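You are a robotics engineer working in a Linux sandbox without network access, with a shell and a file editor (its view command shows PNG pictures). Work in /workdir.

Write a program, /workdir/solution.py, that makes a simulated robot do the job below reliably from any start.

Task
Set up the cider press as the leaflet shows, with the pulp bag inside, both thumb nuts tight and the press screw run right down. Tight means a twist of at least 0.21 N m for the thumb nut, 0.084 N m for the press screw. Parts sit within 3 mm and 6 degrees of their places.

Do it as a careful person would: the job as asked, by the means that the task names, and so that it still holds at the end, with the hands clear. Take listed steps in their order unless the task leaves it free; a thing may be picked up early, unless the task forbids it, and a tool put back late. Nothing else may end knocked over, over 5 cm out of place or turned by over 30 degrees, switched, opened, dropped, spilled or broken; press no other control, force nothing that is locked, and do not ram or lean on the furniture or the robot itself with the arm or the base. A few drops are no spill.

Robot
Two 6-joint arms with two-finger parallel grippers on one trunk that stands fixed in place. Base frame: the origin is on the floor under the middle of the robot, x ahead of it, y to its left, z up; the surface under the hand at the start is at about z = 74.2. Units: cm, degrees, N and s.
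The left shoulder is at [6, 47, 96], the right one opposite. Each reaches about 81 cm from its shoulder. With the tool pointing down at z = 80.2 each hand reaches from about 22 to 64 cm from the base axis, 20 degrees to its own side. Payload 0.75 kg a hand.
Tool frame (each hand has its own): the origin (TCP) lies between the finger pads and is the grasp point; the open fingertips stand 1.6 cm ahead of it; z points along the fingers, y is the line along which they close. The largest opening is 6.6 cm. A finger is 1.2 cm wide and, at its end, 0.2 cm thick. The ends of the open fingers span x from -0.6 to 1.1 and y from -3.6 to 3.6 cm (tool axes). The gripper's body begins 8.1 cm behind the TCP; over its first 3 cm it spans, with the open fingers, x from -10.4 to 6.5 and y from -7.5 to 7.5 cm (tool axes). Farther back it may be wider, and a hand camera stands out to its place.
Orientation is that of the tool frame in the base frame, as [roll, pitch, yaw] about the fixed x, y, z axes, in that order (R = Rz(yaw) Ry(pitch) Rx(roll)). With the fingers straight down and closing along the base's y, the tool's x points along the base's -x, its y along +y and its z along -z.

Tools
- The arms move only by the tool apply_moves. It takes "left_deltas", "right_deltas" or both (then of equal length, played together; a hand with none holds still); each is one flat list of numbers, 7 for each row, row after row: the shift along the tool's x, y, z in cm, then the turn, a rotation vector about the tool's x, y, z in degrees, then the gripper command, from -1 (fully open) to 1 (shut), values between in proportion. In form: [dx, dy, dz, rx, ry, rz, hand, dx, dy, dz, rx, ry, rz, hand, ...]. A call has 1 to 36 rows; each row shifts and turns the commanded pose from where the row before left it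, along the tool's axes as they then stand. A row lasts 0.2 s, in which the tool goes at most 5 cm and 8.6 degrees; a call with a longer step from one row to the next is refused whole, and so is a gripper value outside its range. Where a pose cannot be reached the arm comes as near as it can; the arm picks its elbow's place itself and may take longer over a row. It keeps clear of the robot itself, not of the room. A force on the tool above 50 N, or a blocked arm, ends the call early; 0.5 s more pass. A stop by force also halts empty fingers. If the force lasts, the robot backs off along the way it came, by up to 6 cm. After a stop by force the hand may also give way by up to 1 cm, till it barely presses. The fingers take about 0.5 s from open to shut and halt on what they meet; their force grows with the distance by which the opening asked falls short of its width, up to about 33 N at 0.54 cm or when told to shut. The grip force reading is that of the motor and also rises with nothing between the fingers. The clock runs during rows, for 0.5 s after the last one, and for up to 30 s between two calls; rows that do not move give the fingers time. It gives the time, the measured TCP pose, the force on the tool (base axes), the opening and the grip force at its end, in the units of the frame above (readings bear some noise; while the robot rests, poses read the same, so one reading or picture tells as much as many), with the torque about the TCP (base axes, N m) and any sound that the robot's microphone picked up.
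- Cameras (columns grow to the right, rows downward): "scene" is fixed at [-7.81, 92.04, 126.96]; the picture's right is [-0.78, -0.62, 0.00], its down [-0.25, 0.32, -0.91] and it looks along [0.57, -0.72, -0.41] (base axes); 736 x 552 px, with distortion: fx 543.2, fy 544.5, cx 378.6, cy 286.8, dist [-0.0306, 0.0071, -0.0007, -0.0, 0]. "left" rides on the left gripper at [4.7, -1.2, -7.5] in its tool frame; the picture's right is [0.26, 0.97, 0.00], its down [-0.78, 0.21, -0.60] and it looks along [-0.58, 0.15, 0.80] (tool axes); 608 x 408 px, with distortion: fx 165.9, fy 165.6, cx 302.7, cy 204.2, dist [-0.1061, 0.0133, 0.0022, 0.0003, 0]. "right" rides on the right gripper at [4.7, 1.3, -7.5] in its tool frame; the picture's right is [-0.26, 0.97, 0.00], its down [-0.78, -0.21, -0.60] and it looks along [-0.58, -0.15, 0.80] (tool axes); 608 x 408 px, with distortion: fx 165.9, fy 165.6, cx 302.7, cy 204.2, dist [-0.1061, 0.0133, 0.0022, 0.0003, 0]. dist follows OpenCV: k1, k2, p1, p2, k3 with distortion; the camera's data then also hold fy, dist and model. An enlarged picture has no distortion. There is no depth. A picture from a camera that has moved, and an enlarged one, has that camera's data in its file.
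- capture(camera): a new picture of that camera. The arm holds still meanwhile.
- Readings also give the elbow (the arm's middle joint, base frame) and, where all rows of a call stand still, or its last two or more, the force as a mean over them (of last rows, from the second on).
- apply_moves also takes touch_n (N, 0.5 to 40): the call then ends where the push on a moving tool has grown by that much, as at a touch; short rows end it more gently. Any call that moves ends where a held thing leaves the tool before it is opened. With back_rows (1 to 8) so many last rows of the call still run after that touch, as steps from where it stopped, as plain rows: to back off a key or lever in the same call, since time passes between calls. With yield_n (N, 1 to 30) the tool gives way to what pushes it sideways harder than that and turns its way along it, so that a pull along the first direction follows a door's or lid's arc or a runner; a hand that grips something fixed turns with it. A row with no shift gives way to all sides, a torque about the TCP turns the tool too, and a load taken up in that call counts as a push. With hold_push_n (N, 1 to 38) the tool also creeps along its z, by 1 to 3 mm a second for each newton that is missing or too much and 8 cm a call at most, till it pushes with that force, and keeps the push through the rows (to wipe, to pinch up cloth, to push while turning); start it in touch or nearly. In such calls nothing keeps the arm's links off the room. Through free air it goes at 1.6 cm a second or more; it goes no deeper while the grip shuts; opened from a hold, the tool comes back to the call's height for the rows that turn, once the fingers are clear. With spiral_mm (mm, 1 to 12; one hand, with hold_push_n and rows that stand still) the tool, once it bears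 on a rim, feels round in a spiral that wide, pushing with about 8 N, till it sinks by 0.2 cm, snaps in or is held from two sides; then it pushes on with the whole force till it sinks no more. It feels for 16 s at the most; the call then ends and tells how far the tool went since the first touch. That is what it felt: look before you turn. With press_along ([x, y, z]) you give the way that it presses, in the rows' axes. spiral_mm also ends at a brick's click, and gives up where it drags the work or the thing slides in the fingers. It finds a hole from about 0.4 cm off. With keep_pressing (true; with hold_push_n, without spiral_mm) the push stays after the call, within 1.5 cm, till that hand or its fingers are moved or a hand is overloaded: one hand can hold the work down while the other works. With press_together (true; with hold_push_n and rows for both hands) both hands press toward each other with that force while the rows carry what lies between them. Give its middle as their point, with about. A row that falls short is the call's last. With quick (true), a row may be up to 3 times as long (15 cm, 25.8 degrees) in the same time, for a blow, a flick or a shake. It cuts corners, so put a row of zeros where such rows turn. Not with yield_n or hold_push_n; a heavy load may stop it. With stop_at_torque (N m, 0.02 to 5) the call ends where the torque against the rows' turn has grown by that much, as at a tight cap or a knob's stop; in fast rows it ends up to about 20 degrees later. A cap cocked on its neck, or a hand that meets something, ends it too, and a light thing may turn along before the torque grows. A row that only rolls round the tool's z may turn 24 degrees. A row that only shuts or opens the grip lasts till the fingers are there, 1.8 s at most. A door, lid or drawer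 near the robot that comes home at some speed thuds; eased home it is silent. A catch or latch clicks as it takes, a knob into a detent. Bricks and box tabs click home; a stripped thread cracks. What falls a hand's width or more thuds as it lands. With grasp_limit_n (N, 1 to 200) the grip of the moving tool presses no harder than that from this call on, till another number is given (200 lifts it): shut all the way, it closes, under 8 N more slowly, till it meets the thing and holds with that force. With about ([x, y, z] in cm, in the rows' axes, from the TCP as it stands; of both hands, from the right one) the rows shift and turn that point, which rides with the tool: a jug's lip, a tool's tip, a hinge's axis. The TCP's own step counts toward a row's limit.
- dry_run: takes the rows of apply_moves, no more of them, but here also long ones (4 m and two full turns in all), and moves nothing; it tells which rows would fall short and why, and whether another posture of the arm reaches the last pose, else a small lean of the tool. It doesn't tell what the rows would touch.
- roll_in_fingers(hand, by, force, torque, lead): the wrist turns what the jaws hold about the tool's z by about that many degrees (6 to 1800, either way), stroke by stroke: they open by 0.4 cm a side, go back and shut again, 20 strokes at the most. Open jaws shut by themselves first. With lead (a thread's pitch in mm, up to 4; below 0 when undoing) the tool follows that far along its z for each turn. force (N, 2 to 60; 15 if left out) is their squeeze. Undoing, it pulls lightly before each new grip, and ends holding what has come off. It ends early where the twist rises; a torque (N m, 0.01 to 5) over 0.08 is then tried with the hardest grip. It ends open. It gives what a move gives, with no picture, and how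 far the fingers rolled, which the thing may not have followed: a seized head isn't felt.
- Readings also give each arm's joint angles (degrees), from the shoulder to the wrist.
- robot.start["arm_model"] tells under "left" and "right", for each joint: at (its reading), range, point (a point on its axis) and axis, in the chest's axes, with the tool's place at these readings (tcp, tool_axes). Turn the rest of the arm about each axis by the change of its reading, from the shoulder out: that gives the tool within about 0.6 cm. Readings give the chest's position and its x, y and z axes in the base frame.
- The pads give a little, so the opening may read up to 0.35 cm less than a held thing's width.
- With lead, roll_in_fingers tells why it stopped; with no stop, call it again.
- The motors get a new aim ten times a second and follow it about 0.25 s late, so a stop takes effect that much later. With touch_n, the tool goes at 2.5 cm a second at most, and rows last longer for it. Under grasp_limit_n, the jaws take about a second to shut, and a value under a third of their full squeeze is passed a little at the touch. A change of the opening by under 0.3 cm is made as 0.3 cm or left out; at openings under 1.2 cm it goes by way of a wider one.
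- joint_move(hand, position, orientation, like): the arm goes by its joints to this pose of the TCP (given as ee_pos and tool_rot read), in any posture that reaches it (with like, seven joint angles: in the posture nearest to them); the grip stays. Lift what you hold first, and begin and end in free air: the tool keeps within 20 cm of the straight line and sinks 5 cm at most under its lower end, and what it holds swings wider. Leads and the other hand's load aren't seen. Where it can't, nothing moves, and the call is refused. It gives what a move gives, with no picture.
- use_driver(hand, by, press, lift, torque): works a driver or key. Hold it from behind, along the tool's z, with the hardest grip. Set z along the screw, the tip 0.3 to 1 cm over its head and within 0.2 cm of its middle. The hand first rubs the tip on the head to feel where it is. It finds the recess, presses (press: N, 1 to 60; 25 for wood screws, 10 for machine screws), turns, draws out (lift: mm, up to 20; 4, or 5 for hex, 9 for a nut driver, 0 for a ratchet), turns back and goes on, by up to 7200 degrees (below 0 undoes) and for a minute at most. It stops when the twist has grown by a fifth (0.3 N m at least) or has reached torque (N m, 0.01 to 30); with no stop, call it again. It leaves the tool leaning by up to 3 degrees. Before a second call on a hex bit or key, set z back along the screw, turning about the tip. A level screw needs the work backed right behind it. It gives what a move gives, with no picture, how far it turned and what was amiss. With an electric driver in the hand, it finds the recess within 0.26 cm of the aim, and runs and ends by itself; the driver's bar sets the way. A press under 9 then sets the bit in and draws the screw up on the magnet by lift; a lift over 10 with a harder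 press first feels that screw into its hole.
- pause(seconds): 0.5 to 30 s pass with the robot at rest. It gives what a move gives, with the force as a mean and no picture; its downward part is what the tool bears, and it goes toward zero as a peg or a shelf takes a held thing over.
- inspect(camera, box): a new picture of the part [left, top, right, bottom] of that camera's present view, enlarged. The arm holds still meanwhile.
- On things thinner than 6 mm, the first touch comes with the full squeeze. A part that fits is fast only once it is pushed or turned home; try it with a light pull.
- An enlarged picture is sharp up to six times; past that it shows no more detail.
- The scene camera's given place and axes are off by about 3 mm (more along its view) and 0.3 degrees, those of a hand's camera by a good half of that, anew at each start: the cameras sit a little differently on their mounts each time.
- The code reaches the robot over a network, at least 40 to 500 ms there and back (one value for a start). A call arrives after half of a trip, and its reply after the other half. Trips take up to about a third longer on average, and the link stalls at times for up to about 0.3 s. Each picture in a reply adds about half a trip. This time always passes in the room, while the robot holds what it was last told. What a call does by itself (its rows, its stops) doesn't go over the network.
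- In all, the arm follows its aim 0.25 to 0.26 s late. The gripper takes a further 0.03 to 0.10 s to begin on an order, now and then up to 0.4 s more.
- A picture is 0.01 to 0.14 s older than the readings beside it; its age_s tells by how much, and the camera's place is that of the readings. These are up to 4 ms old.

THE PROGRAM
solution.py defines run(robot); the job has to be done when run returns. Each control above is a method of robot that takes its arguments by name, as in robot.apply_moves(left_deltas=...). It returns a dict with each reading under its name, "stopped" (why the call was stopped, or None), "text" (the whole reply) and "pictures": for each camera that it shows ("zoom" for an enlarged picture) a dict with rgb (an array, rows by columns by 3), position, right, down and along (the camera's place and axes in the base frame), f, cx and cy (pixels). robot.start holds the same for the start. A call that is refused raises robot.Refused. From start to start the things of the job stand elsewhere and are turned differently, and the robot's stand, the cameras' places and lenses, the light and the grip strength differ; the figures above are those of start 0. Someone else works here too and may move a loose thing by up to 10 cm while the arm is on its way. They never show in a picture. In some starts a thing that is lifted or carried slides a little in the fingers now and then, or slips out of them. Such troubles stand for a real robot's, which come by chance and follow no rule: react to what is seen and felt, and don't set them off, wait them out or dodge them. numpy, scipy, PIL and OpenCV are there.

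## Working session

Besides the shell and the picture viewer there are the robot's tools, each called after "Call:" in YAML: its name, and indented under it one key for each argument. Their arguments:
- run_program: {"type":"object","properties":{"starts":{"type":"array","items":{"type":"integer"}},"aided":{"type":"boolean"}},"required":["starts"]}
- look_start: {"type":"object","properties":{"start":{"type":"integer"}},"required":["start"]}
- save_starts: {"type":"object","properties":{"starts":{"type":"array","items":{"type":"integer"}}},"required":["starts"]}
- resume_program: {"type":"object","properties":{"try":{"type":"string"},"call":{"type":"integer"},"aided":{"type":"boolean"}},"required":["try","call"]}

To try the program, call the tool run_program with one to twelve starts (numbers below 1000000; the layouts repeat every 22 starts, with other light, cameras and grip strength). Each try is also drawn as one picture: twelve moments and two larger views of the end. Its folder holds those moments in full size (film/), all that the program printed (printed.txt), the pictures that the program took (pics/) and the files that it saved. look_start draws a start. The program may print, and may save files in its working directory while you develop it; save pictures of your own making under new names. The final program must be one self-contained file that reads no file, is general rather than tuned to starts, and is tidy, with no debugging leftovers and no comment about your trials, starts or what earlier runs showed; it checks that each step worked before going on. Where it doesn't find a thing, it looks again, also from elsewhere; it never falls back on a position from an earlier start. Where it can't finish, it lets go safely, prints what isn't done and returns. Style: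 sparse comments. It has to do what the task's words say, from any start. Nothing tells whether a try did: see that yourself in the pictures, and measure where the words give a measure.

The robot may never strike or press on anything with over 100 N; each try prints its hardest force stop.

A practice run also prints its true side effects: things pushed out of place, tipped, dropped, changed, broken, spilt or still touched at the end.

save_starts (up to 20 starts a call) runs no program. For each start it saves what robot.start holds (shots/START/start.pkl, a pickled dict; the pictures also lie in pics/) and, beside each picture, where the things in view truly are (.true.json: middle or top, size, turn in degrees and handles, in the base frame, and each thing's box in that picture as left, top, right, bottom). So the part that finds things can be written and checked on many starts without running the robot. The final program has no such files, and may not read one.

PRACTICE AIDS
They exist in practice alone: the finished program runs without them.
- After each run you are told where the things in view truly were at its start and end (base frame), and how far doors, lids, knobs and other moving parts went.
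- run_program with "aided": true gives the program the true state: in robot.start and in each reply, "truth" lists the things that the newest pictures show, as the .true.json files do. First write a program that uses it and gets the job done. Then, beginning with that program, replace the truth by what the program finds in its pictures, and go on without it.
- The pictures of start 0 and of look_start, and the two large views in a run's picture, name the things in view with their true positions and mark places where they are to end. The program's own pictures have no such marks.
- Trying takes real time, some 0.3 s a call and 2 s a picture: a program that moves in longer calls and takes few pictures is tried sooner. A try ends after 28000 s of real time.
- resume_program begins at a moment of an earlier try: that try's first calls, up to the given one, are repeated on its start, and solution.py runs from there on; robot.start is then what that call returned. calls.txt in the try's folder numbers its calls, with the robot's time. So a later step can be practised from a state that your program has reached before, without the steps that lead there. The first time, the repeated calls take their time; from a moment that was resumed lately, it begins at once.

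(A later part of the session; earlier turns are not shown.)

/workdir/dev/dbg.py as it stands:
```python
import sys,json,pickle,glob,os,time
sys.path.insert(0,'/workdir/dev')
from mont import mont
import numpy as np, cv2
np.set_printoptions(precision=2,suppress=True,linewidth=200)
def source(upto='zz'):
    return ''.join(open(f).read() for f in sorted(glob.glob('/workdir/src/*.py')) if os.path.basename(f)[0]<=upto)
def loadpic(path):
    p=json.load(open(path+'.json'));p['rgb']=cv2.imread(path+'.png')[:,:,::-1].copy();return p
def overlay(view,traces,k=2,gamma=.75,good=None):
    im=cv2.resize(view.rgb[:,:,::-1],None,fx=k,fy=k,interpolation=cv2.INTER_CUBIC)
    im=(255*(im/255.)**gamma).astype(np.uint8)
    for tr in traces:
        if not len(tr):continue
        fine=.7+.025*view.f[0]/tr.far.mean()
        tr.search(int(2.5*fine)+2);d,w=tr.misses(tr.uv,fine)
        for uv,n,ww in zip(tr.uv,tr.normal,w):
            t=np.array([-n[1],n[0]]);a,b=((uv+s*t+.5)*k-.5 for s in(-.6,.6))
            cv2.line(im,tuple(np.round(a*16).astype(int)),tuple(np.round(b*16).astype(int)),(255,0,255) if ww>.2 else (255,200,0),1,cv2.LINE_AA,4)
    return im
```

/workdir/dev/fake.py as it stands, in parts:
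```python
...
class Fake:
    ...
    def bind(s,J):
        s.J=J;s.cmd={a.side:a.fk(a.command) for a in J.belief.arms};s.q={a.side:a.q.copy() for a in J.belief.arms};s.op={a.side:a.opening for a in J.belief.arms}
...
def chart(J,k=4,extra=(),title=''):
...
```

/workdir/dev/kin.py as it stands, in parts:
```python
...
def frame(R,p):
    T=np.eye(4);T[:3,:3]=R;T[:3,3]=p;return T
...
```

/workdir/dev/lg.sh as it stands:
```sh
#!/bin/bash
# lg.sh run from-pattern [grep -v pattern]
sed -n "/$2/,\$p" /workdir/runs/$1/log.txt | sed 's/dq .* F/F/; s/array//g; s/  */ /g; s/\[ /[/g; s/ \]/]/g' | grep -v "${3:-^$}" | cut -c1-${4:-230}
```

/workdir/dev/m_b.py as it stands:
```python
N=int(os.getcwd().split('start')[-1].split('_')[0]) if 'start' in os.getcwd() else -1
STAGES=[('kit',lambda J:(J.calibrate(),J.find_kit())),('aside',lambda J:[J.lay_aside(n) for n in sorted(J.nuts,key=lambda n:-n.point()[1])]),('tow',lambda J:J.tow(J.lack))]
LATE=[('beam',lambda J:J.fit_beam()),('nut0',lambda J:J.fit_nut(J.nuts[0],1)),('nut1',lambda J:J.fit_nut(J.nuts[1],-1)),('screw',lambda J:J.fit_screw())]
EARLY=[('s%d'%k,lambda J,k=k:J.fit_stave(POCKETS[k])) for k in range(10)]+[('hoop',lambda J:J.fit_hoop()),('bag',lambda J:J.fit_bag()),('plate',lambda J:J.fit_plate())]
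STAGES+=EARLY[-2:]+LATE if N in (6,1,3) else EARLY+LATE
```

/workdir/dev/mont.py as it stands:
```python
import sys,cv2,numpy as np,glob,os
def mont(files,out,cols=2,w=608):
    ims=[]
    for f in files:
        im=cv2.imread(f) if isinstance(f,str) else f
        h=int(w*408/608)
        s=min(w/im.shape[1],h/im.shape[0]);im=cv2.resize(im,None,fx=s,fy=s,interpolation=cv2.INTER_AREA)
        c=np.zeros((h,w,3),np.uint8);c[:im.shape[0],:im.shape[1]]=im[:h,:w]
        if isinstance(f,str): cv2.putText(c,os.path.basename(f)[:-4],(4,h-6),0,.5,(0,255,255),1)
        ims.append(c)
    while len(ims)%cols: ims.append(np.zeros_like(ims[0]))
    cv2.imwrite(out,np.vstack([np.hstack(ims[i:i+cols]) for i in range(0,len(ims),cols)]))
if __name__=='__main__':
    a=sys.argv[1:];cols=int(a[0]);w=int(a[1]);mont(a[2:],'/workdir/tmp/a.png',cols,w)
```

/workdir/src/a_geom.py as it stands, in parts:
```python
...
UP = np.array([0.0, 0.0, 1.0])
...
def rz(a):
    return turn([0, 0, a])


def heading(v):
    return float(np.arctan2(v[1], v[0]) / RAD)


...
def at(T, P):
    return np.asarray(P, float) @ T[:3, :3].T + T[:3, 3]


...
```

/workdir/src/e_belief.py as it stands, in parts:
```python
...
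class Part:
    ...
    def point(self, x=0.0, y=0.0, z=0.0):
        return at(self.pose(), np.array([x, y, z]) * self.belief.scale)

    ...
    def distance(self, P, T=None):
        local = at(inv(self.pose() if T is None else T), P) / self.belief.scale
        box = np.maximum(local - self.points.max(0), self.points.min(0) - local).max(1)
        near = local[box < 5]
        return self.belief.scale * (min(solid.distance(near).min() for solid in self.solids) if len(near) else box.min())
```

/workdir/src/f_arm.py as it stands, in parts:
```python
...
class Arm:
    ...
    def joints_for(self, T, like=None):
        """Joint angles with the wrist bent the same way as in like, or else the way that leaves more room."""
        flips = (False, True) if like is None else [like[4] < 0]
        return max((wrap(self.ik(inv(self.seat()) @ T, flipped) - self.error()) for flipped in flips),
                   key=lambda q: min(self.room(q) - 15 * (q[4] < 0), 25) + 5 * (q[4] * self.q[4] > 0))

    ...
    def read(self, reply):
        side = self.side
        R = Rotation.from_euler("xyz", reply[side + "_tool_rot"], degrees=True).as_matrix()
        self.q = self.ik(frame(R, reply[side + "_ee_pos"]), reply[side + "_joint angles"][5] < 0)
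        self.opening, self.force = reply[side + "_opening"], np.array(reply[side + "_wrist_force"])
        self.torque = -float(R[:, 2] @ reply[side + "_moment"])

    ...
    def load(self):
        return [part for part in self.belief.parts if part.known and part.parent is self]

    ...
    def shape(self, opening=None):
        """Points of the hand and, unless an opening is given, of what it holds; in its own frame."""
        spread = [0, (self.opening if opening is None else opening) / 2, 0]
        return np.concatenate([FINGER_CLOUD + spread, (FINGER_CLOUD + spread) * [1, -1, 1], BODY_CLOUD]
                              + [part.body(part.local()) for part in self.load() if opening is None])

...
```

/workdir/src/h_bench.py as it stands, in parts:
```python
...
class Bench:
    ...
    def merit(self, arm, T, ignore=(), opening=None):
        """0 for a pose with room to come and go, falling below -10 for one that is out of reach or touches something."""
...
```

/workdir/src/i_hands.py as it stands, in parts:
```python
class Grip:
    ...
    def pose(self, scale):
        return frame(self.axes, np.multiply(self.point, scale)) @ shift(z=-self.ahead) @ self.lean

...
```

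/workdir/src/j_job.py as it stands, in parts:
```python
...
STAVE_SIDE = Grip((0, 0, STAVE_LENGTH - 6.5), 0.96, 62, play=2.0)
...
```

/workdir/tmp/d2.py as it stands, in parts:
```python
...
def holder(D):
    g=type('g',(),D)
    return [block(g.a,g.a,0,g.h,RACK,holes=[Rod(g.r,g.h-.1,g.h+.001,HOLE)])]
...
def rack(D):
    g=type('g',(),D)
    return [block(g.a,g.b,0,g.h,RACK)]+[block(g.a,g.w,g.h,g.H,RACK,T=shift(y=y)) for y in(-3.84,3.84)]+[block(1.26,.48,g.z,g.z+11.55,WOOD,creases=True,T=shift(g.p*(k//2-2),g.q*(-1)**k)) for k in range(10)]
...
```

```bash
cd /workdir && R=runs/018_start2/ob; python3 dev/mont.py 2 700 $R/0617_156.jpg $R/0631_160.jpg $R/0670_168.jpg $R/0689_172.jpg; sed -n 60,104p dev/harness.py; tail -30 runs/018_start2/printed.txt | cut -c1-200
```

```text
Belief.observe = _observe
_fol = Arm.follow; MOVES = []
def _follow(s, path, free=True, **o):
    q0, c0, w0 = s.q.copy(), s.command.copy(), s.way.copy()
    r = _fol(s, path, free, **o)
    e = gap(s.pose(path[-1]), s.pose())
    log('mv', s.side[0], len(path), s.pose()[:3, 3], 'err', e[:3], 'dq', path[-1] - q0, 'qerr', s.q - path[-1], 'F', s.force.round(0), r or '')
    if SAVE:
        with open('moves.pkl', 'ab') as f: pickle.dump(dict(side=s.side, q0=q0, c0=c0, w0=w0, path=np.array(path), q=s.q, way=s.way, play=s.play, free=free, F=s.force), f)
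    return r
Arm.follow = _follow
def terr(p):
    P = np.concatenate([at(s.T, s.points) for s in p.solids]); c = p.point(*(P.min(0) + P.max(0)) / 2); ts = tru(p.name)
    if not ts: return ''
    t = min(ts, key=lambda t: norm(t[0] - c)); m = t[0]
    if p.name == 'base': m = m + 0.72 * p.belief.scale * bearing(t[1] + 90)
    return ' TE%s tilt %s/%.0f' % (c - m, t[2], angle(p.pose()[:3, 2], UP)) if norm(m - c) < 12 else ''
def tru(name):
    return [(np.array(t['centre']), t['yaw'], t['tilt']) for t in Rec.truth or [] if name in t['name']]
def run(robot):
    import traceback
    fresh = robot.start['time'] < 0.01; robot = Rec(robot); names = [s[0] for s in STAGES]; first = 0
    if fresh: J = Job(robot)
    else:
        f, *rest = open('/workdir/dev/resume.txt').read().split(); J = load(f, robot); J.__class__ = Job
        _, n, stage = os.path.basename(f)[:-4].split('_'); Rec.n = int(n)
        first = names.index(rest[0]) if rest else names.index(stage) + 1
        if 'PATCH' in globals(): PATCH(J)
    try:
        for name, f in STAGES[first:]:
            f(J); log('STAGE', name); dump(J, 'cp_%04d_%s.pkl' % (Rec.n, name))
    except Exception as e:
        log('TROUBLE', repr(e), why(e), traceback.format_exc()); print('TROUBLE', name, repr(e)); dump(J, 'cp_%04d_fail.pkl' % Rec.n)
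def why(e):
    tb = e.__traceback__
    while tb.tb_next: tb = tb.tb_next
    L = tb.tb_frame.f_locals
    if tb.tb_frame.f_code.co_name != 'travel': return ''
    J, arm = L['self'], L['arm']
    def who(T):
        P = at(T, arm.shape()); c = min([(t.distance(P), getattr(t, 'name', 'arm')) for t in J.belief.parts + [J.other(arm)] if getattr(t, 'known', 1) and getattr(t, 'parent', 0) is not arm], key=lambda c: c[0])
        return '%s %s %.1f/%.1f room %.0f' % (T[:3, 3].round(0), c[1], c[0], J.clearance(arm, T), arm.spare(T))
    s = 'best %.1f\n start %s %s\n end %s %s' % (L['best'][0], who(L['start']), arm.q.round(0), who(L['T']), arm.joints_for(L['T']).round(0))
    if L['best'][1]: s += '\n mid ' + who(min(map(arm.pose, L['best'][1]), key=lambda T: J.clearance(arm, T))) + ' minroom %.0f' % min(map(arm.room, L['best'][1]))
    return s
TROUBLE nut0 Trouble('the nut does not go in')
```

View /workdir/tmp/a.png

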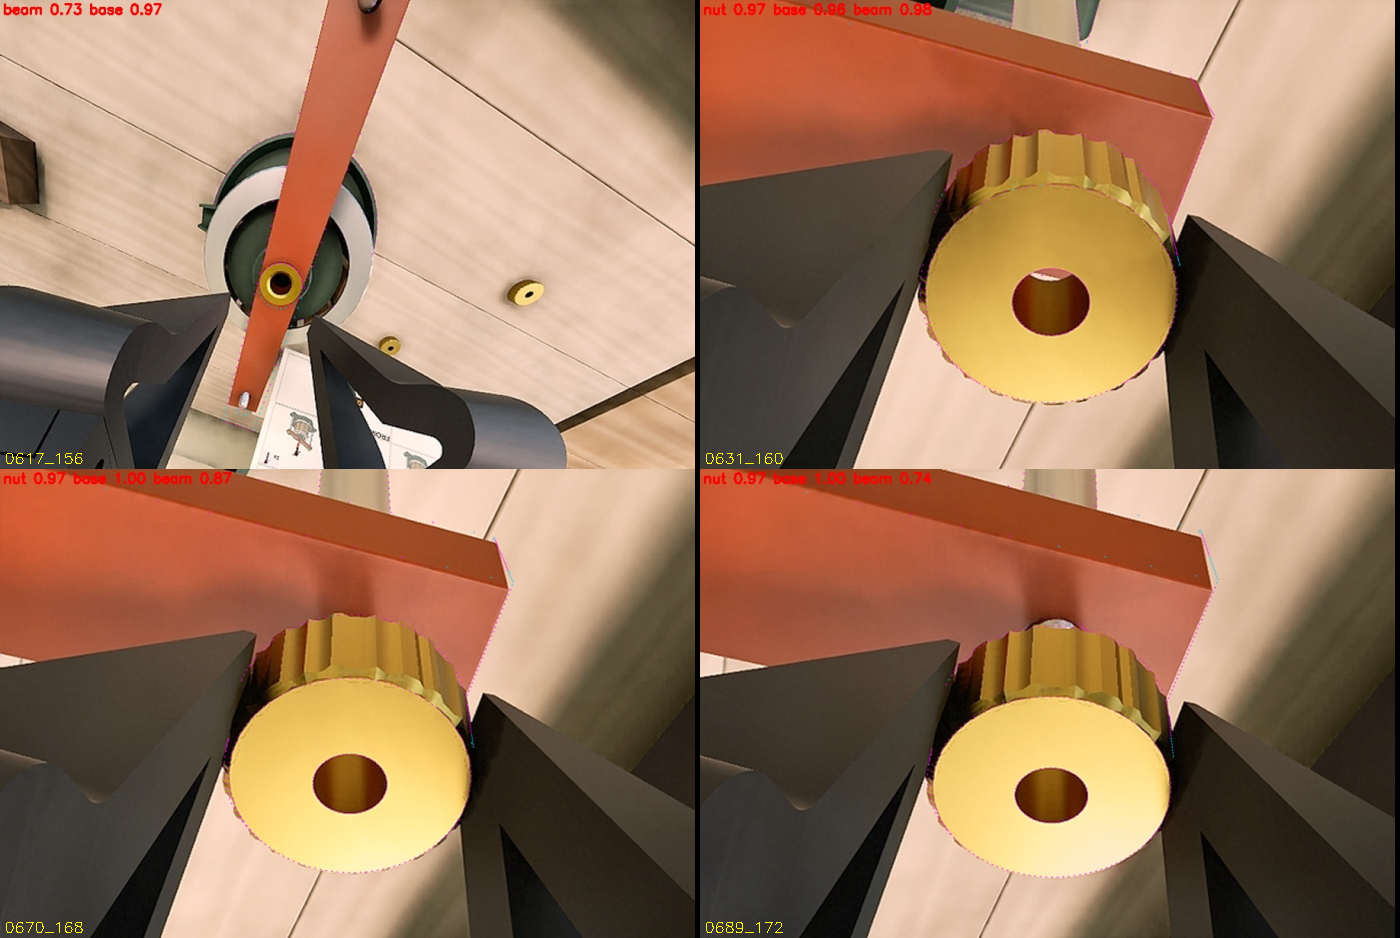

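```bash
cd /workdir && cat src/g_find.py; cat dev/off.py; cat dev/fake.py; cat tmp/t3.py
```

```text
# ---------------------------------------------------------------- finding things

# Mean and spread of log brightness, log red/green and log green/blue, against the table's colour.
COLOURS = {NOTHING: ([-0.1, 0, 0], [0.3, 0.025, 0.05]), DARK: ([-1.4, -0.38, 0.13], [0.6, 0.13, 0.1]),
           RED: ([-0.75, 0.65, 0.05], [0.4, 0.2, 0.2]), WOOD: ([-0.7, 0.19, 0.3], [0.4, 0.08, 0.13]),
           CLOTH: ([-0.3, 0.05, 0.2], [0.25, 0.05, 0.1]), RACK: ([-1.4, 0.21, 0.14], [0.5, 0.08, 0.13]),
           BRASS: ([-0.5, 0.19, 0.85], [0.45, 0.12, 0.35]), STEEL: ([-0.25, -0.06, -0.09], [0.45, 0.05, 0.07]),
           UNKNOWN: ([-1, 0, 0], [1.2, 0.3, 0.3])}
BENCH = np.array([[18.0, -60.0], [82.0, 68.0]])


class Sight:
    """A view with what fills it: the open table, known things or the hands."""

    def __init__(self, arm, view):
        self.view, self.table = view, arm.belief.table
        grid = np.mgrid[2:view.size[1]:5, 2:view.size[0]:5][::-1].transpose(1, 2, 0)
        uv = grid.reshape(-1, 2)
        self.rays, self.open = view.rays(uv), np.ones(grid.shape[:2], np.float32)
        self.cover(arm.belief.placed(arm))
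        ground = view.on_level(uv, self.table)[:, :2]
        bare = (self.open.ravel() > 0) & np.all((ground > BENCH[0] + 8) & (ground < BENCH[1] - 8), 1)
        self.soft = cv2.blur(view.rgb, (3, 3))
        rgb = self.soft[uv[:, 1], uv[:, 0]][bare if bare.sum() > 50 else slice(None)] + 4.0
        light = rgb.sum(1)
        self.white = np.median(rgb[light >= 0.7 * np.percentile(light, 80)], 0)

    def cover(self, placed):
        self.open *= first_hit(placed, self.view.T[:3, 3], self.rays)[2].reshape(self.open.shape) < 0

    def open_at(self, P, uv):
        ahead = (P - self.view.T[:3, 3]) @ self.view.T[:3, 2] > 8
        return ahead & (self.view.sample(self.open, (uv - 2) / 5) > 0.99)

    def table_votes(self, P):
        """1 where these points look like the bare table, -1 where they don't, 0 where they aren't seen."""
        uv = self.view.project(P)
        light = self.view.sample(self.soft, uv).sum(-1) > 0.55 * self.white.sum()
        return self.open_at(P, uv) * np.where(light, 1, -1)

    def evidence(self, uv):
        """For each material, how likely it is that these pixels show it."""
        r, g, b = np.moveaxis(np.log((self.view.sample(self.soft, uv) + 4.0) / self.white), -1, 0)
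        colour = np.stack([(r + g + b) / 3, r - g, g - b], -1).astype(np.float32)
        odds = {material: (1 + (((colour - np.float32(mean)) / np.float32(spread)) ** 2).sum(-1) / 6) ** -4.5 / np.prod(spread)
                for material, (mean, spread) in COLOURS.items()}
        total = sum(odds.values())
        return {material: np.float32(o / total) for material, o in odds.items()}

    def likeness(self, part, T):
        """How well the colours agree with the part standing at T."""
        uv = self.view.project(part.body(T))
        uv = uv[self.view.inside(uv)]
        if len(uv) < 10:
            return 0.0
        material = first_hit([(part.solids, T, part.belief.scale)], self.view.T[:3, 3], self.view.rays(uv))[1]
        evidence = self.evidence(uv)
        hits = [evidence[m][material == m] for m in set(material) & set(COLOURS) - {NOTHING, UNKNOWN}]
        return float(np.concatenate(hits).mean()) if hits else 0.0

    def candidates(self, part, zone, count=3):
        """The best poses for the part, by its outline and colours in the picture redrawn from above."""
        scale = part.belief.scale
        z, density = self.table + part.level * scale, 3.0
        rest = part.sized(part.rest)
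        size = np.linalg.norm(part.body(rest)[:, :2], axis=1).max() + 1.5
        xs, ys = (np.arange(zone[0][k] - size, zone[1][k] + size, 1 / density) for k in (0, 1))
        P = np.stack([*np.meshgrid(xs, ys), np.full((len(ys), len(xs)), z)], -1)
        uv = self.view.project(P)
        clear = np.float32(self.open_at(P, uv))
        chart = View(dict(rgb=self.view.sample(self.view.rgb, uv), f=400 * density, cx=len(xs) // 2, cy=len(ys) // 2,
                          right=[1, 0, 0], down=[0, 1, 0], along=UP, position=[0, 0, -400]))
        evidence = {m: e * clear for m, e in self.evidence(uv).items()}
        clear = cv2.erode(clear, np.ones((3, 3)))
        edges, faces = self.template(part, rest, size)
        reach = int(size * density) + 1
        best, best_yaw = np.zeros((2, len(ys) - 2 * reach, len(xs) - 2 * reach), np.float32)
        for yaw in np.arange(0, part.period or 1, min(90 / size, 10)):
            R = rz(yaw)[:2, :2]
            marks = [(p, chart.edge_map(round((way + yaw) / 22.5), sign, 1, clear), 1 / len(edges)) for p, way, sign in edges]
            score = np.zeros_like(best)
            for p, image, weight in marks + [(p, evidence[material], weight) for p, material, weight in faces]:
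                u, v = np.round(R @ p * density).astype(int) + reach
                score += np.float32(weight) * image[v:v + best.shape[0], u:u + best.shape[1]]
            best_yaw[score > best], best = yaw, np.maximum(score, best)
        found = []
        for _ in range(count):
            _, score, _, (u, v) = cv2.minMaxLoc(best)
            found.append((score, frame(rz(best_yaw[v, u]), [xs[u + reach], ys[v + reach], 0]) @ rest))
            cv2.circle(best, (u, v), int(0.6 * size * density), 0, -1)
        return found

    @staticmethod
    def template(part, rest, size):
        """Edges (place, direction, sign) and faces (place, material, weight) of the part seen from above."""
        scale = part.belief.scale
        placed, eye = [(part.solids, rest, scale)], np.array([0, 0, 400.0])
        above = View(dict(rgb=np.zeros((300, 300, 3), np.uint8), f=3200, cx=150, cy=150,
                          right=[1, 0, 0], down=[0, -1, 0], along=-UP, position=eye))
        trace = Trace(above, placed, 0, 3)
        P = at(rest, trace.p * scale)
        level = np.flatnonzero(np.abs(P[:, 2] - part.level * scale) < 1.5)
        edges = [(P[i, :2], -heading(trace.normal[i]), int(trace.sign[i])) for i in level[::len(level) // 60 + 1]]
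        P = np.random.default_rng(0).uniform(-size, size, (3000, 3)) * [1, 1, 0]
        P = P[np.linalg.norm(P, axis=1) < size]
        far, material, owner = first_hit(placed, eye, (P - eye) / 400)
        on = np.flatnonzero(np.isin(material, list(COLOURS)) & (np.abs(400 - far - part.level * scale) < 3.5))[:60]
        away = np.linalg.norm(P[:, None] - P[owner >= 0][:400], axis=2).min(1)
        around = np.flatnonzero((owner < 0) & (away > 0.8) & (away < 2.2))[:30]
        main = np.bincount(material[on]).argmax()
        return edges, ([(P[i, :2], material[i], 1 / len(on)) for i in on]
                       + [(P[i, :2], main, -0.7 / len(around)) for i in around])
import sys; sys.path.insert(0,'/workdir/dev')
from dbg import *
exec(source()+open('/workdir/dev/harness.py').read())
"""Kinematic stand-in for the robot: catches planning faults offline."""
exec(open('/workdir/dev/off.py').read())
import types
class Fake:
    is_robot=True
    def __init__(s):s.t=0;s.n=0;s.worst=(9,'')
    def bind(s,J):
        s.J=J;s.cmd={a.side:a.fk(a.command) for a in J.belief.arms};s.q={a.side:a.q.copy() for a in J.belief.arms};s.op={a.side:a.opening for a in J.belief.arms}
    def reply(s):
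        r=dict(stopped=None,text='',time=s.t);Rec.t=s.t;Rec.n=s.n
        for a in s.J.belief.arms:
            T=a.fk(s.q[a.side]);r[a.side+'_ee_pos']=T[:3,3];r[a.side+'_joint angles']=np.insert(s.q[a.side],2,0);r[a.side+'_tool_rot']=Rotation.from_matrix(T[:3,:3]).as_euler('xyz',degrees=True)
            r[a.side+'_opening']=s.op[a.side];r[a.side+'_wrist_force']=[0,0,0];r[a.side+'_moment']=[0,0,0]
        return r
    def apply_moves(s,**k):
        s.n+=1;s.t+=.8
        for a in s.J.belief.arms:
            rows=np.reshape(k.get(a.side+'_deltas',[]),(-1,7));assert len(rows)<=36
            for r in rows:
                assert norm(r[:3])<=5 and (norm(r[3:6])<=8.6 or norm(r[3:5])==0 and abs(r[5])<=24),r
                s.t+=.2;s.cmd[a.side]=s.cmd[a.side]@frame(turn(r[3:6]),r[:3]);c=min((a.ik(s.cmd[a.side],f) for f in (0,1)),key=lambda c:norm(c-s.q[a.side]))-a.SAG
                s.q[a.side]=np.clip(s.q[a.side],c-a.PLAY,c+a.PLAY)
                assert a.room(c)>-13,('joint limit',a.side,c)
                if r[6]<1:s.op[a.side]=3.3*(1-r[6])
                elif not a.load():
                    f=sys._getframe(1)
                    while f and 'width' not in f.f_locals:f=f.f_back
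                    s.op[a.side]=f.f_locals['width']*s.J.scale-.2 if f else 1.33
        return s.reply()
    def roll_in_fingers(s,**k):
        s.n+=1;s.t+=10;r=s.reply();r['text']='twist reached';return r
    def pause(s,**k):return s.reply()
def picture(arm,points=None,margin=0):arm.robot.t+=.3;arm.robot.n+=1;return arm.wide
Arm.picture=picture
Belief.observe=lambda s,arm,view,parts,needed=.4:dict.fromkeys(parts,.9)
Arm.follow=_fol
LOG=[]
def log(*a):LOG.append(a)
def kit(n):
    f=sorted(glob.glob(f'/workdir/runs/*_start{n}/cp_*_kit.pkl'))
    if not f:return None
    F=Fake();J=load(f[-1],F);J.__class__=Job;F.bind(J)
    if not hasattr(J,'back'):J.chart_table(J.top)
    return J,F
def chart(J,k=4,extra=(),title=''):
    im=cv2.resize(np.dstack([J.top*70+150]*3).astype(np.uint8),None,fx=k,fy=k,interpolation=cv2.INTER_NEAREST)
    px=lambda P:np.int32((np.asarray(P)[...,1::-1]+[70.5,.5])*k)
    col=dict(base=(0,90,0),rack=(0,50,100),stave=(0,150,220),hoop=(120,120,120),bag=(0,200,200),plate=(60,140,0),beam=(0,0,220),nut=(0,120,255),screw=(200,0,200),holder=(0,0,90))
    for p in J.belief.parts:
        if p.known:
            for s in p.solids:cv2.fillConvexPoly(im,cv2.convexHull(px(at(p.pose(),at(s.T,s.points)*J.scale))),col[p.name])
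    for T in extra:
        for s in J.base.solids[2:6:3]:cv2.polylines(im,[cv2.convexHull(px(at(T,at(s.T,s.points)*J.scale)))],True,(255,0,0),1)
    for a in J.belief.arms:cv2.circle(im,tuple(px(a.shoulder).tolist()),51*k,(255,120,0),1)
    im=np.ascontiguousarray(im[10*k:85*k,15*k:145*k][::-1,::-1]);cv2.putText(im,title,(5,20),0,.7,(0,0,0),2);return im
exec(open('/workdir/dev/fake.py').read());exec(open('/workdir/dev/m_b.py').read())
import traceback
_r=Arm.roll
def roll(s,to,step=23.5,**o):_r(s,to,step,**o);s.cnt=getattr(s,'cnt',0)+bool(o);return bool(o) and s.cnt%3==0
Arm.roll=roll
for n in map(int,sys.argv[1:]):
    J,F=kit(n);LOG.clear();t0=time.time()
    for s in J.staves:s.period=180
    J.tighten=lambda t:True
    for name,f in STAGES[1:]:
        try:f(J)
        except Trouble as e:print('TROUBLE',name,e,[x.name for x in traceback.extract_tb(e.__traceback__)][2:],why(e));break
        if name=='tow':cv2.imwrite(f'/workdir/tmp/c{n:02d}.png',chart(J,3,title=str(n)));print(n,'tow t %.0f cpu %.0f'%(F.t,time.time()-t0),[l[1] for l in LOG if l[0]=='grip'])
    print(n,'t %.0f cpu %.0f'%(F.t,time.time()-t0))
```

```bash
cd /workdir && cat src/a_geom.py src/c_view.py; sed -n 1,60p dev/harness.py
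```

```text
import cv2
import numpy as np
from scipy.linalg import block_diag
from scipy.spatial import ConvexHull
from scipy.spatial.transform import Rotation

UP = np.array([0.0, 0.0, 1.0])
RAD = np.pi / 180


class Trouble(Exception):
    pass


class Dropped(Trouble):
    pass


# ---------------------------------------------------------------- geometry (cm, degrees)

def norm(v):
    return float(np.linalg.norm(v))


def unit(v):
    v = np.asarray(v, float)
    return v / max(norm(v), 1e-12)


def flat(v):
    return np.array([v[0], v[1], 0.0])


def turn(v):
    return cv2.Rodrigues(np.asarray(v, float) * RAD)[0]


def turn_of(R):
    return Rotation.from_matrix(R).as_rotvec() / RAD


def rz(a):
    return turn([0, 0, a])


def heading(v):
    return float(np.arctan2(v[1], v[0]) / RAD)


def bearing(a):
    return np.array([np.cos(a * RAD), np.sin(a * RAD), 0.0])


def wrap(a, period=360):
    return (a + period / 2) % period - period / 2


def angle(a, b):
    return float(np.arccos(np.clip(unit(a) @ unit(b), -1, 1)) / RAD)


def frame(R=None, p=(0, 0, 0)):
    T = np.eye(4)
    if R is not None:
        T[:3, :3] = R
    T[:3, 3] = p
    return T


def shift(x=0.0, y=0.0, z=0.0):
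    return frame(None, (x, y, z))


def moved(T, d):
    return frame(T[:3, :3], T[:3, 3] + d)


def inv(T):
    return frame(T[:3, :3].T, -T[:3, :3].T @ T[:3, 3])


def at(T, P):
    return np.asarray(P, float) @ T[:3, :3].T + T[:3, 3]


def nudge(T, d):
    return frame(turn(d[3:]) @ T[:3, :3], T[:3, 3] + d[:3])


def gap(A, B):
    return np.r_[B[:3, 3] - A[:3, 3], turn_of(B[:3, :3] @ A[:3, :3].T)]


def axes(z, x):
    z = unit(z)
    x = unit(np.asarray(x, float) - z * (z @ x))
    return np.c_[x, np.cross(z, x), z]


def upright(R):
    u, _, vt = np.linalg.svd(R)
    return u @ vt


# ---------------------------------------------------------------- pictures

class View:
    """One picture; T is the camera's pose (right, down, along)."""

    def __init__(self, picture):
        self.rgb = picture["rgb"]
        self.f = np.array([picture["f"], picture.get("fy", picture["f"])], float)
        self.c = np.array([picture["cx"], picture["cy"]], float)
        self.dist = np.array(picture.get("dist", [0] * 5), float)
        self.T = frame(upright(np.c_[picture["right"], picture["down"], picture["along"]]), picture["position"])
        self.size = np.array(self.rgb.shape[1::-1])
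        smooth = cv2.GaussianBlur(self.rgb.astype(np.float32), (0, 0), 0.7)
        self.gx, self.gy = cv2.Sobel(smooth, -1, 1, 0, scale=0.125), cv2.Sobel(smooth, -1, 0, 1, scale=0.125)
        self.maps = {}

    def project(self, P):
        Q = (np.asarray(P, float) - self.T[:3, 3]) @ self.T[:3, :3]
        z = np.maximum(Q[..., 2], 0.05)
        x, y = Q[..., 0] / z, Q[..., 1] / z
        r2 = np.minimum(x * x + y * y, 30)
        k1, k2, p1, p2, _ = self.dist
        k = 1 + r2 * (k1 + r2 * k2)
        return np.stack([x * k + 2 * p1 * x * y + p2 * (r2 + 2 * x * x),
                         y * k + p1 * (r2 + 2 * y * y) + 2 * p2 * x * y], -1) * self.f + self.c

    def slopes(self, P):
        uv = self.project(P)
        return uv, np.stack([(self.project(P + 1e-4 * e) - uv) * 1e4 for e in np.eye(3)], -1)

    def rays(self, uv):
        K = np.array([[self.f[0], 0, self.c[0]], [0, self.f[1], self.c[1]], [0, 0, 1]])
        xy = cv2.undistortPointsIter(np.asarray(uv, float).reshape(-1, 1, 2), K, self.dist, None, None, (3, 30, 1e-6))
        D = np.c_[xy[:, 0], np.ones(len(xy))] @ self.T[:3, :3].T
        return D / np.linalg.norm(D, axis=1)[:, None]

    def on_level(self, uv, z):
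        D = self.rays(uv)
        return self.T[:3, 3] + D * ((z - self.T[2, 3]) / np.minimum(D[:, 2], -1e-3))[:, None]

    def inside(self, uv, margin=3):
        return np.all((uv > margin) & (uv < self.size - 1 - margin), -1)

    @staticmethod
    def sample(image, uv):
        grid = np.asarray(uv, np.float32)
        out = cv2.remap(image, grid.reshape(len(grid), -1, 2), None, cv2.INTER_LINEAR, borderMode=cv2.BORDER_CONSTANT)
        return out.reshape(grid.shape[:-1] + image.shape[2:])

    @staticmethod
    def response(gx, gy, nx, ny, sign):
        across, along = gx * nx + gy * ny, gy * nx - gx * ny
        mean = np.full(3, 1 / 3, np.float32)
        size = np.sqrt(across ** 2 @ mean) - 0.8 * np.sqrt(along ** 2 @ mean)
        return np.where(sign * (across @ mean) >= 0, np.maximum(size, 0), 0)

    def edge_map(self, direction, sign, slack, mask=1):
        """How well an edge with its normal in one of 16 directions is matched near each pixel."""
        if sign < 0:
            direction, sign = direction + 8, 1
        key = (direction % (16 if sign else 8), sign, slack)
        if key not in self.maps:
            n = bearing(22.5 * key[0]).astype(np.float32)
            r = self.response(self.gx, self.gy, n[0], n[1], sign)
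            r = cv2.dilate(mask * r / (r + 5), cv2.getStructuringElement(cv2.MORPH_ELLIPSE, (2 * slack + 1,) * 2))
            self.maps[key] = cv2.GaussianBlur(r, (0, 0), 0.4 + 0.5 * slack)
        return self.maps[key]


class Trace:
    """Points on the visible edges of placed[index], as the view should show them."""

    def __init__(self, view, placed, index, spacing=4.0):
        solids, T, scale = placed[index]
        eye = view.T[:3, 3]
        local_eye = at(inv(T), eye) / scale
        points, tangents, line_ids, creases = [], [], [], []
        for solid in [s for top in solids for s in (top, *top.holes) if s.traced]:
            for line in solid.outline(at(solid.back, local_eye)):
                line = at(solid.T, line)
                run = np.r_[0, np.cumsum(np.linalg.norm(np.diff(line, axis=0), axis=1))]
                depth = max(np.linalg.norm(line - local_eye, axis=1).mean(), 4)
                n = int(np.clip(run[-1] * view.f[0] / depth / spacing, 1, 40 if len(line) == 2 else 120))
                s = (np.arange(n) + 0.5) / n * run[-1]
                points.append(np.stack([np.interp(s, run, line[:, k]) for k in range(3)], 1))
                tangents.append(np.diff(line, axis=0)[np.searchsorted(run, s) - 1])
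                line_ids.append(len(points) * 8 + (np.zeros(n, int) if len(line) == 2 else np.arange(n) * 4 // n))
                creases.append(np.full(n, solid.creases))
        p, t, line_id, crease = (np.concatenate(a) for a in (points, tangents, line_ids, creases))
        P = at(T, p * scale)
        uv, J = view.slopes(P)
        t = t @ T[:3, :3].T
        along = np.einsum("nij,nj->ni", J, t / np.linalg.norm(t, axis=1)[:, None])
        length = np.linalg.norm(along, axis=1) + 1e-9
        normal = np.c_[along[:, 1], -along[:, 0]] / length[:, None]
        far = np.linalg.norm(P - eye, axis=1)
        keep = view.inside(uv) & ((P - eye) @ view.T[:3, 2] > 0.42 * far) & (length > 0.15 * view.f[0] / far)
        p, P, uv, normal, far, line_id, crease = (a[keep] for a in (p, P, uv, normal, far, line_id, crease))
        sign = np.zeros(len(p))
        keep = np.zeros(len(p), bool)
        sides = np.zeros((2, len(p)), int)
        if len(p):
            D = np.r_[(P - eye) / far[:, None], view.rays(np.r_[uv + 1.2 * normal, uv - 1.2 * normal])]
            near, material, _ = (a.reshape(3, -1) for a in first_hit(placed, eye, D))
            sides = material[1:]
            with np.errstate(invalid="ignore"):
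                step = RANK[sides[0]] - RANK[sides[1]]
                sign = np.where(np.abs(step) >= 2, np.sign(step), 0)
                jump = np.abs(near[1] - near[2]) > 1.5
            keep = (near[0] > far - 0.12) & (sides != UNKNOWN).all(0)
            keep &= (sides[0] != sides[1]) | crease | (jump & (sides[0] == WOOD))
        self.view = view
        self.p, self.uv, self.normal, self.far, self.sign, self.line = (
            a[keep] for a in (p, uv, normal, far, sign, line_id))
        self.sides = sides[:, keep]

    def __len__(self):
        return len(self.p)

    def best_shift(self, spread, slack):
        """The shift in pixels, likely under the covariance spread, that lays the points best on edges."""
        reach = int(min(3.5 * np.sqrt(spread.diagonal().max()), 200)) + 2
        score = np.zeros((2 * reach + 1,) * 2, np.float32)
        w, h = self.view.size
        picks = range(0, len(self), max(1, len(self) // 200))
        for i in picks:
            m = self.view.edge_map(int(round(heading(self.normal[i]) / 22.5)), int(self.sign[i]), slack)
            u, v = np.round(self.uv[i]).astype(int) - reach
            u0, v0, u1, v1 = max(u, 0), max(v, 0), min(u + 2 * reach + 1, w), min(v + 2 * reach + 1, h)
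            score[v0 - v:v1 - v, u0 - u:u1 - u] += m[v0:v1, u0:u1]
        shifts = np.mgrid[-reach:reach + 1, -reach:reach + 1][::-1].reshape(2, -1).T
        unlikely = (shifts @ np.linalg.inv(spread + np.eye(2)) * shifts).sum(1)
        return shifts[np.argmax(score.ravel() / len(picks) - 0.008 * unlikely)].astype(float)

    def search(self, reach):
        """The four strongest edges across each point: their offsets and strengths."""
        offsets = np.arange(-reach, reach + 0.25, 0.5)
        grid = self.uv[:, None] + offsets[:, None] * self.normal[:, None]
        side = np.c_[-self.normal[:, 1], self.normal[:, 0]][:, None]
        gx, gy = (sum(self.view.sample(g, grid + k * side) for k in (-1.3, 0, 1.3)) / 3
                  for g in (self.view.gx, self.view.gy))
        r = self.view.response(gx, gy, self.normal[:, 0, None, None], self.normal[:, 1, None, None], self.sign[:, None])
        a, b, c = r[:, :-2], r[:, 1:-1], r[:, 2:]
        peak = np.where((b >= a) & (b > c) & (b > 1.2), b, 0)
        place = offsets[1:-1] + 0.25 * (a - c) / np.minimum(a - 2 * b + c, -1e-6)
        order = np.argsort(-peak, 1)[:, :4]
        self.strength = np.take_along_axis(peak, order, 1)
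        self.offset = np.where(self.strength > 0, np.take_along_axis(place, order, 1), 1e3)

    def misses(self, uv, sigma):
        """For points now seen at uv: the way to the likeliest edge, and how far to trust it."""
        d = self.offset - ((uv - self.uv) * self.normal).sum(1)[:, None]
        merit = self.strength / (self.strength + 6) * np.exp(-0.5 * np.minimum((d / sigma) ** 2, 60))
        k = merit.argmax(1)[:, None]
        return np.take_along_axis(d, k, 1)[:, 0], np.take_along_axis(merit, k, 1)[:, 0]


# ================================================================ DEV HARNESS
import sys, os, pickle, time, io
sys.path.insert(0, '/workdir/dev')
import dbg
cv2.setNumThreads(1)
np.set_printoptions(precision=2, suppress=True, linewidth=200)
class _P(pickle.Pickler):
    def persistent_id(s, o):
        if isinstance(o, type) and globals().get(o.__name__) is o and o.__module__ == View.__module__: return ('c', o.__name__)
        if isinstance(o, Rec) or getattr(o, 'is_robot', False) is True: return ('r', '')
class _U(pickle.Unpickler):
    robot = None
    def persistent_load(s, p): return globals()[p[1]] if p[0] == 'c' else s.robot
def dump(o, path):
    with open(path, 'wb') as f: _P(f).dump(o)
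def load(path, robot=None):
    u = _U(open(path, 'rb')); u.robot = robot; return u.load()
_vi = View.__init__
def _vinit(s, picture): _vi(s, picture); s.pic = picture
def _vset(s, st): _vinit(s, st[0]); s.__dict__.update(st[1])
View.__init__ = _vinit; View.__setstate__ = _vset
View.__getstate__ = lambda s: (s.pic, {k: v for k, v in s.__dict__.items() if k not in ('pic', 'rgb', 'smooth', 'gx', 'gy', 'maps')})
class Rec:
    n = 0; t = 0; truth = None
    def __init__(s, robot): s.r = robot; s.start = robot.start; s.Refused = robot.Refused; s.log = open('replies.txt', 'w'); s.t0 = time.time()
    def __getattr__(s, name):
        def f(**k):
            Rec.n += 1
            try: r = getattr(s.r, name)(**k)
            except s.Refused as e: print('REFUSED', Rec.n, name, e); raise
            Rec.t = r.get('time', Rec.t); Rec.truth = r.get('truth', Rec.truth); Rec.last = r
            notes = [l for l in r['text'].split('\n') if l and not l.startswith(('stops so far', 'time', 'left_', 'right_', 'chest', 'left joints', 'right joints', 'truth', 'picture', 'Picture'))] if name not in ('capture', 'inspect') else []
            if notes: log('  !', name, ' | '.join(notes)[:400])
            return r
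        return f
_logf = None
def log(*a):
    global _logf
    if _logf is None: _logf = open('log.txt', 'w') if os.getcwd().startswith('/workdir/runs') else sys.stdout
    print('#%d t%.0f' % (Rec.n, Rec.t), *a, file=_logf, flush=True)
_obs = Belief.observe; _depth = [0]; SAVE = os.getcwd().startswith('/workdir/runs'); _k = [0]
def _observe(s, arm, view, parts, *a, **k):
    if _depth[0] or not parts: return _obs(s, arm, view, parts, *a, **k)
    _k[0] += 1; tag = 'ob/%04d_%03d' % (Rec.n, _k[0])
    if SAVE: os.makedirs('ob', exist_ok=True); dump((s, arm, view, parts, a, k), tag + '.pkl')
    pre = {p: inv(arm.pose()) @ p.pose() for p in parts}; R = arm.pose()[:3, :3]
    _depth[0] += 1
    try: r = _obs(s, arm, view, parts, *a, **k)
    finally: _depth[0] -= 1
    def d(p):
        g = gap(pre[p], inv(arm.pose()) @ p.pose()); return np.r_[R @ g[:3], R @ g[3:]]
    log('  ob', _k[0], arm.side[0], 'f%d' % view.f[0], *['%s %.2f %s%s' % (p.name, r[p], d(p), terr(p)) for p in parts])
    if SAVE:
        im = dbg.overlay(view, s.trace(arm, view, parts).values(), 1.5)
        cv2.putText(im, ' '.join('%s %.2f' % (p.name, r[p]) for p in parts), (4, 18), 0, .6, (0, 0, 255), 2); cv2.imwrite(tag + '.jpg', im)
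    return r
Belief.observe = _observe
```

```bash
cd /workdir && export OMP_NUM_THREADS=1 OPENBLAS_NUM_THREADS=1; dev/lg.sh 018_start9 'confirm nut' 'mv l\|close_in\| ob ' 200 | grep -v "mv r" | head -30; cat > tmp/t5.py <<'E'
exec(open('/workdir/dev/fake.py').read())
f=glob.glob('/workdir/runs/018_start9/cp_*fail.pkl')[0]
F=Fake();J=load(f,F);J.__class__=Job;F.bind(J)
cv2.imwrite('/workdir/tmp/a.png',chart(J,6))
st=min((s for s in J.staves if s.parent is J.rack),key=J.rank)
print(st.point(),J.holder.known,J.holder.point(),J.rack.point(),heading(J.rack.pose()[:3,0]))
for a in (0,180):
    E=st.pose()@frame(rz(a))@STAVE_SIDE.pose(J.scale)
    print(a,J.right.joints_for(E),J.merit(J.right,E,[st],3))
    P=at(E,J.right.shape(3));P=np.concatenate([P+d for d in (0,3*UP,8*UP,-5*E[:3,2])])
    print(sorted([(round(p.distance(P),1),p.name) for p in J.belief.parts if p.known and p is not st])[:3],J.left.distance(P),P.min(0),P.max(0))
print(J.right.limits)
E
python3 tmp/t5.py
```

```text
#68 t122 confirm nut [32.34 -6.61 73.44] 0.9186991869918699 0.9697762727737427
#69 t127 candidate nut 1.7123100757598877
#71 t130 confirm nut [43.18 15.19 73.48] 0.9516129032258065 0.9231329560279846
#72 t135 candidate rack 0.7418612837791443
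#74 t138 confirm rack [46.22 -29.78 73.38] 0.39 0.24499382078647614
#74 t138 candidate rack 0.6721546649932861
#76 t142 confirm rack [18.55 -26.12 73.38] 0.39 0.1630605310201645
#77 t145 candidate rack 0.629188060760498
#79 t148 confirm rack [32.88 67.55 73.38] 0.39 0.08123274147510529
#79 t148 candidate rack 0.6028147339820862
#81 t154 confirm rack [76.01 64.26 73.47] 0.6979166666666666 0.21083299815654755
#81 t154 candidate screw 1.312482476234436
#83 t159 confirm screw [63.75 -14.7 74.72] 0.7015706806282722 0.4564446210861206
#83 t159 candidate holder 0.7868804335594177
#85 t162 confirm holder [54.07 -30.11 74.21] 0.7045454545454546 0.4844398498535156
#86 t166 STAGE kit
#94 t182 grip nut 2.66 2.803074070078436
#106 t201 lower nut 0 -0.07766663111466698 0 [-0.05 0.06 0. 0.08 0.13 0.14] [-3.5 0.4 5.9]
#107 t202 seated nut -0.07059623635763046 [-0.1 0.06 0. 0.01 0.26 0.13] [-2.7 1.4 5.1]
#121 t225 grip nut 2.66 2.8045872160451766
#132 t244 lower nut 0 -0.062240318782983195 0 [0.2 -0.02 0. 0.24 -0.37 0.01] [-3.5 1.8 14.3]
#133 t246 seated nut -0.05568299390449738 [-0.05 0.09 0. 0.34 0.02 0.02] [-4.7 1.2 9.4]
#136 t249 STAGE aside
#136 t249 tow -105 19 [35.53 8.95 73.49] 90 [('left', 'plate', ([44., 29.]))]
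#144 t263 grip plate 4.25 4.140064510918563
#154 t276 lower plate 0 -0.007678548189588241 0 [0.05 0.03 -0. -0.14 0.07 -0.32] [-2.4 0.6 2.5]
#155 t277 seated plate -0.008846268537709534 [-0.12 0.07 -0. -0.03 0.17 -0.31] [-5.2 2. 5.2]
#166 t297 rim 0.61
#167 t302 towed [-1.99 1.54 0.] [12.4 -11.1 1.5] 0.5 [-0.04 3.63 3.16 0.22]
#168 t303 towed [-0.27 0.07 0.] [13.1 -10.6 1.8] 0.5 [-0.1 3.8 2.64 0.28]
[65.3  67.7  74.37] True [ 54.07 -30.13  74.12] [75.91 64.36 73.5 ] 2.0961589050956757
0 [ 70.68  82.73  10.92 -65.25  69.29  83.42] -116.30417327036231
[(np.float64(1.8), 'rack'), (np.float64(2.3), 'stave'), (np.float64(2.9), 'stave')] 40.83186433146767 [39.8  59.67 77.42] [ 66.98  75.03 103.34]
180 [  57.08   82.12   10.92   51.27  119.7  -110.61] -116.30417327036231
[(np.float64(-0.5), 'stave'), (np.float64(-0.5), 'stave'), (np.float64(-0.4), 'stave')] 41.56932207086521 [63.54 60.45 77.59] [ 90.55  75.8  103.43]
[[-175.  175.]
 [-104.   70.]
 [   2.  178.]
 [-175.  175.]
 [-105.  126.]
 [-175.  175.]]
```

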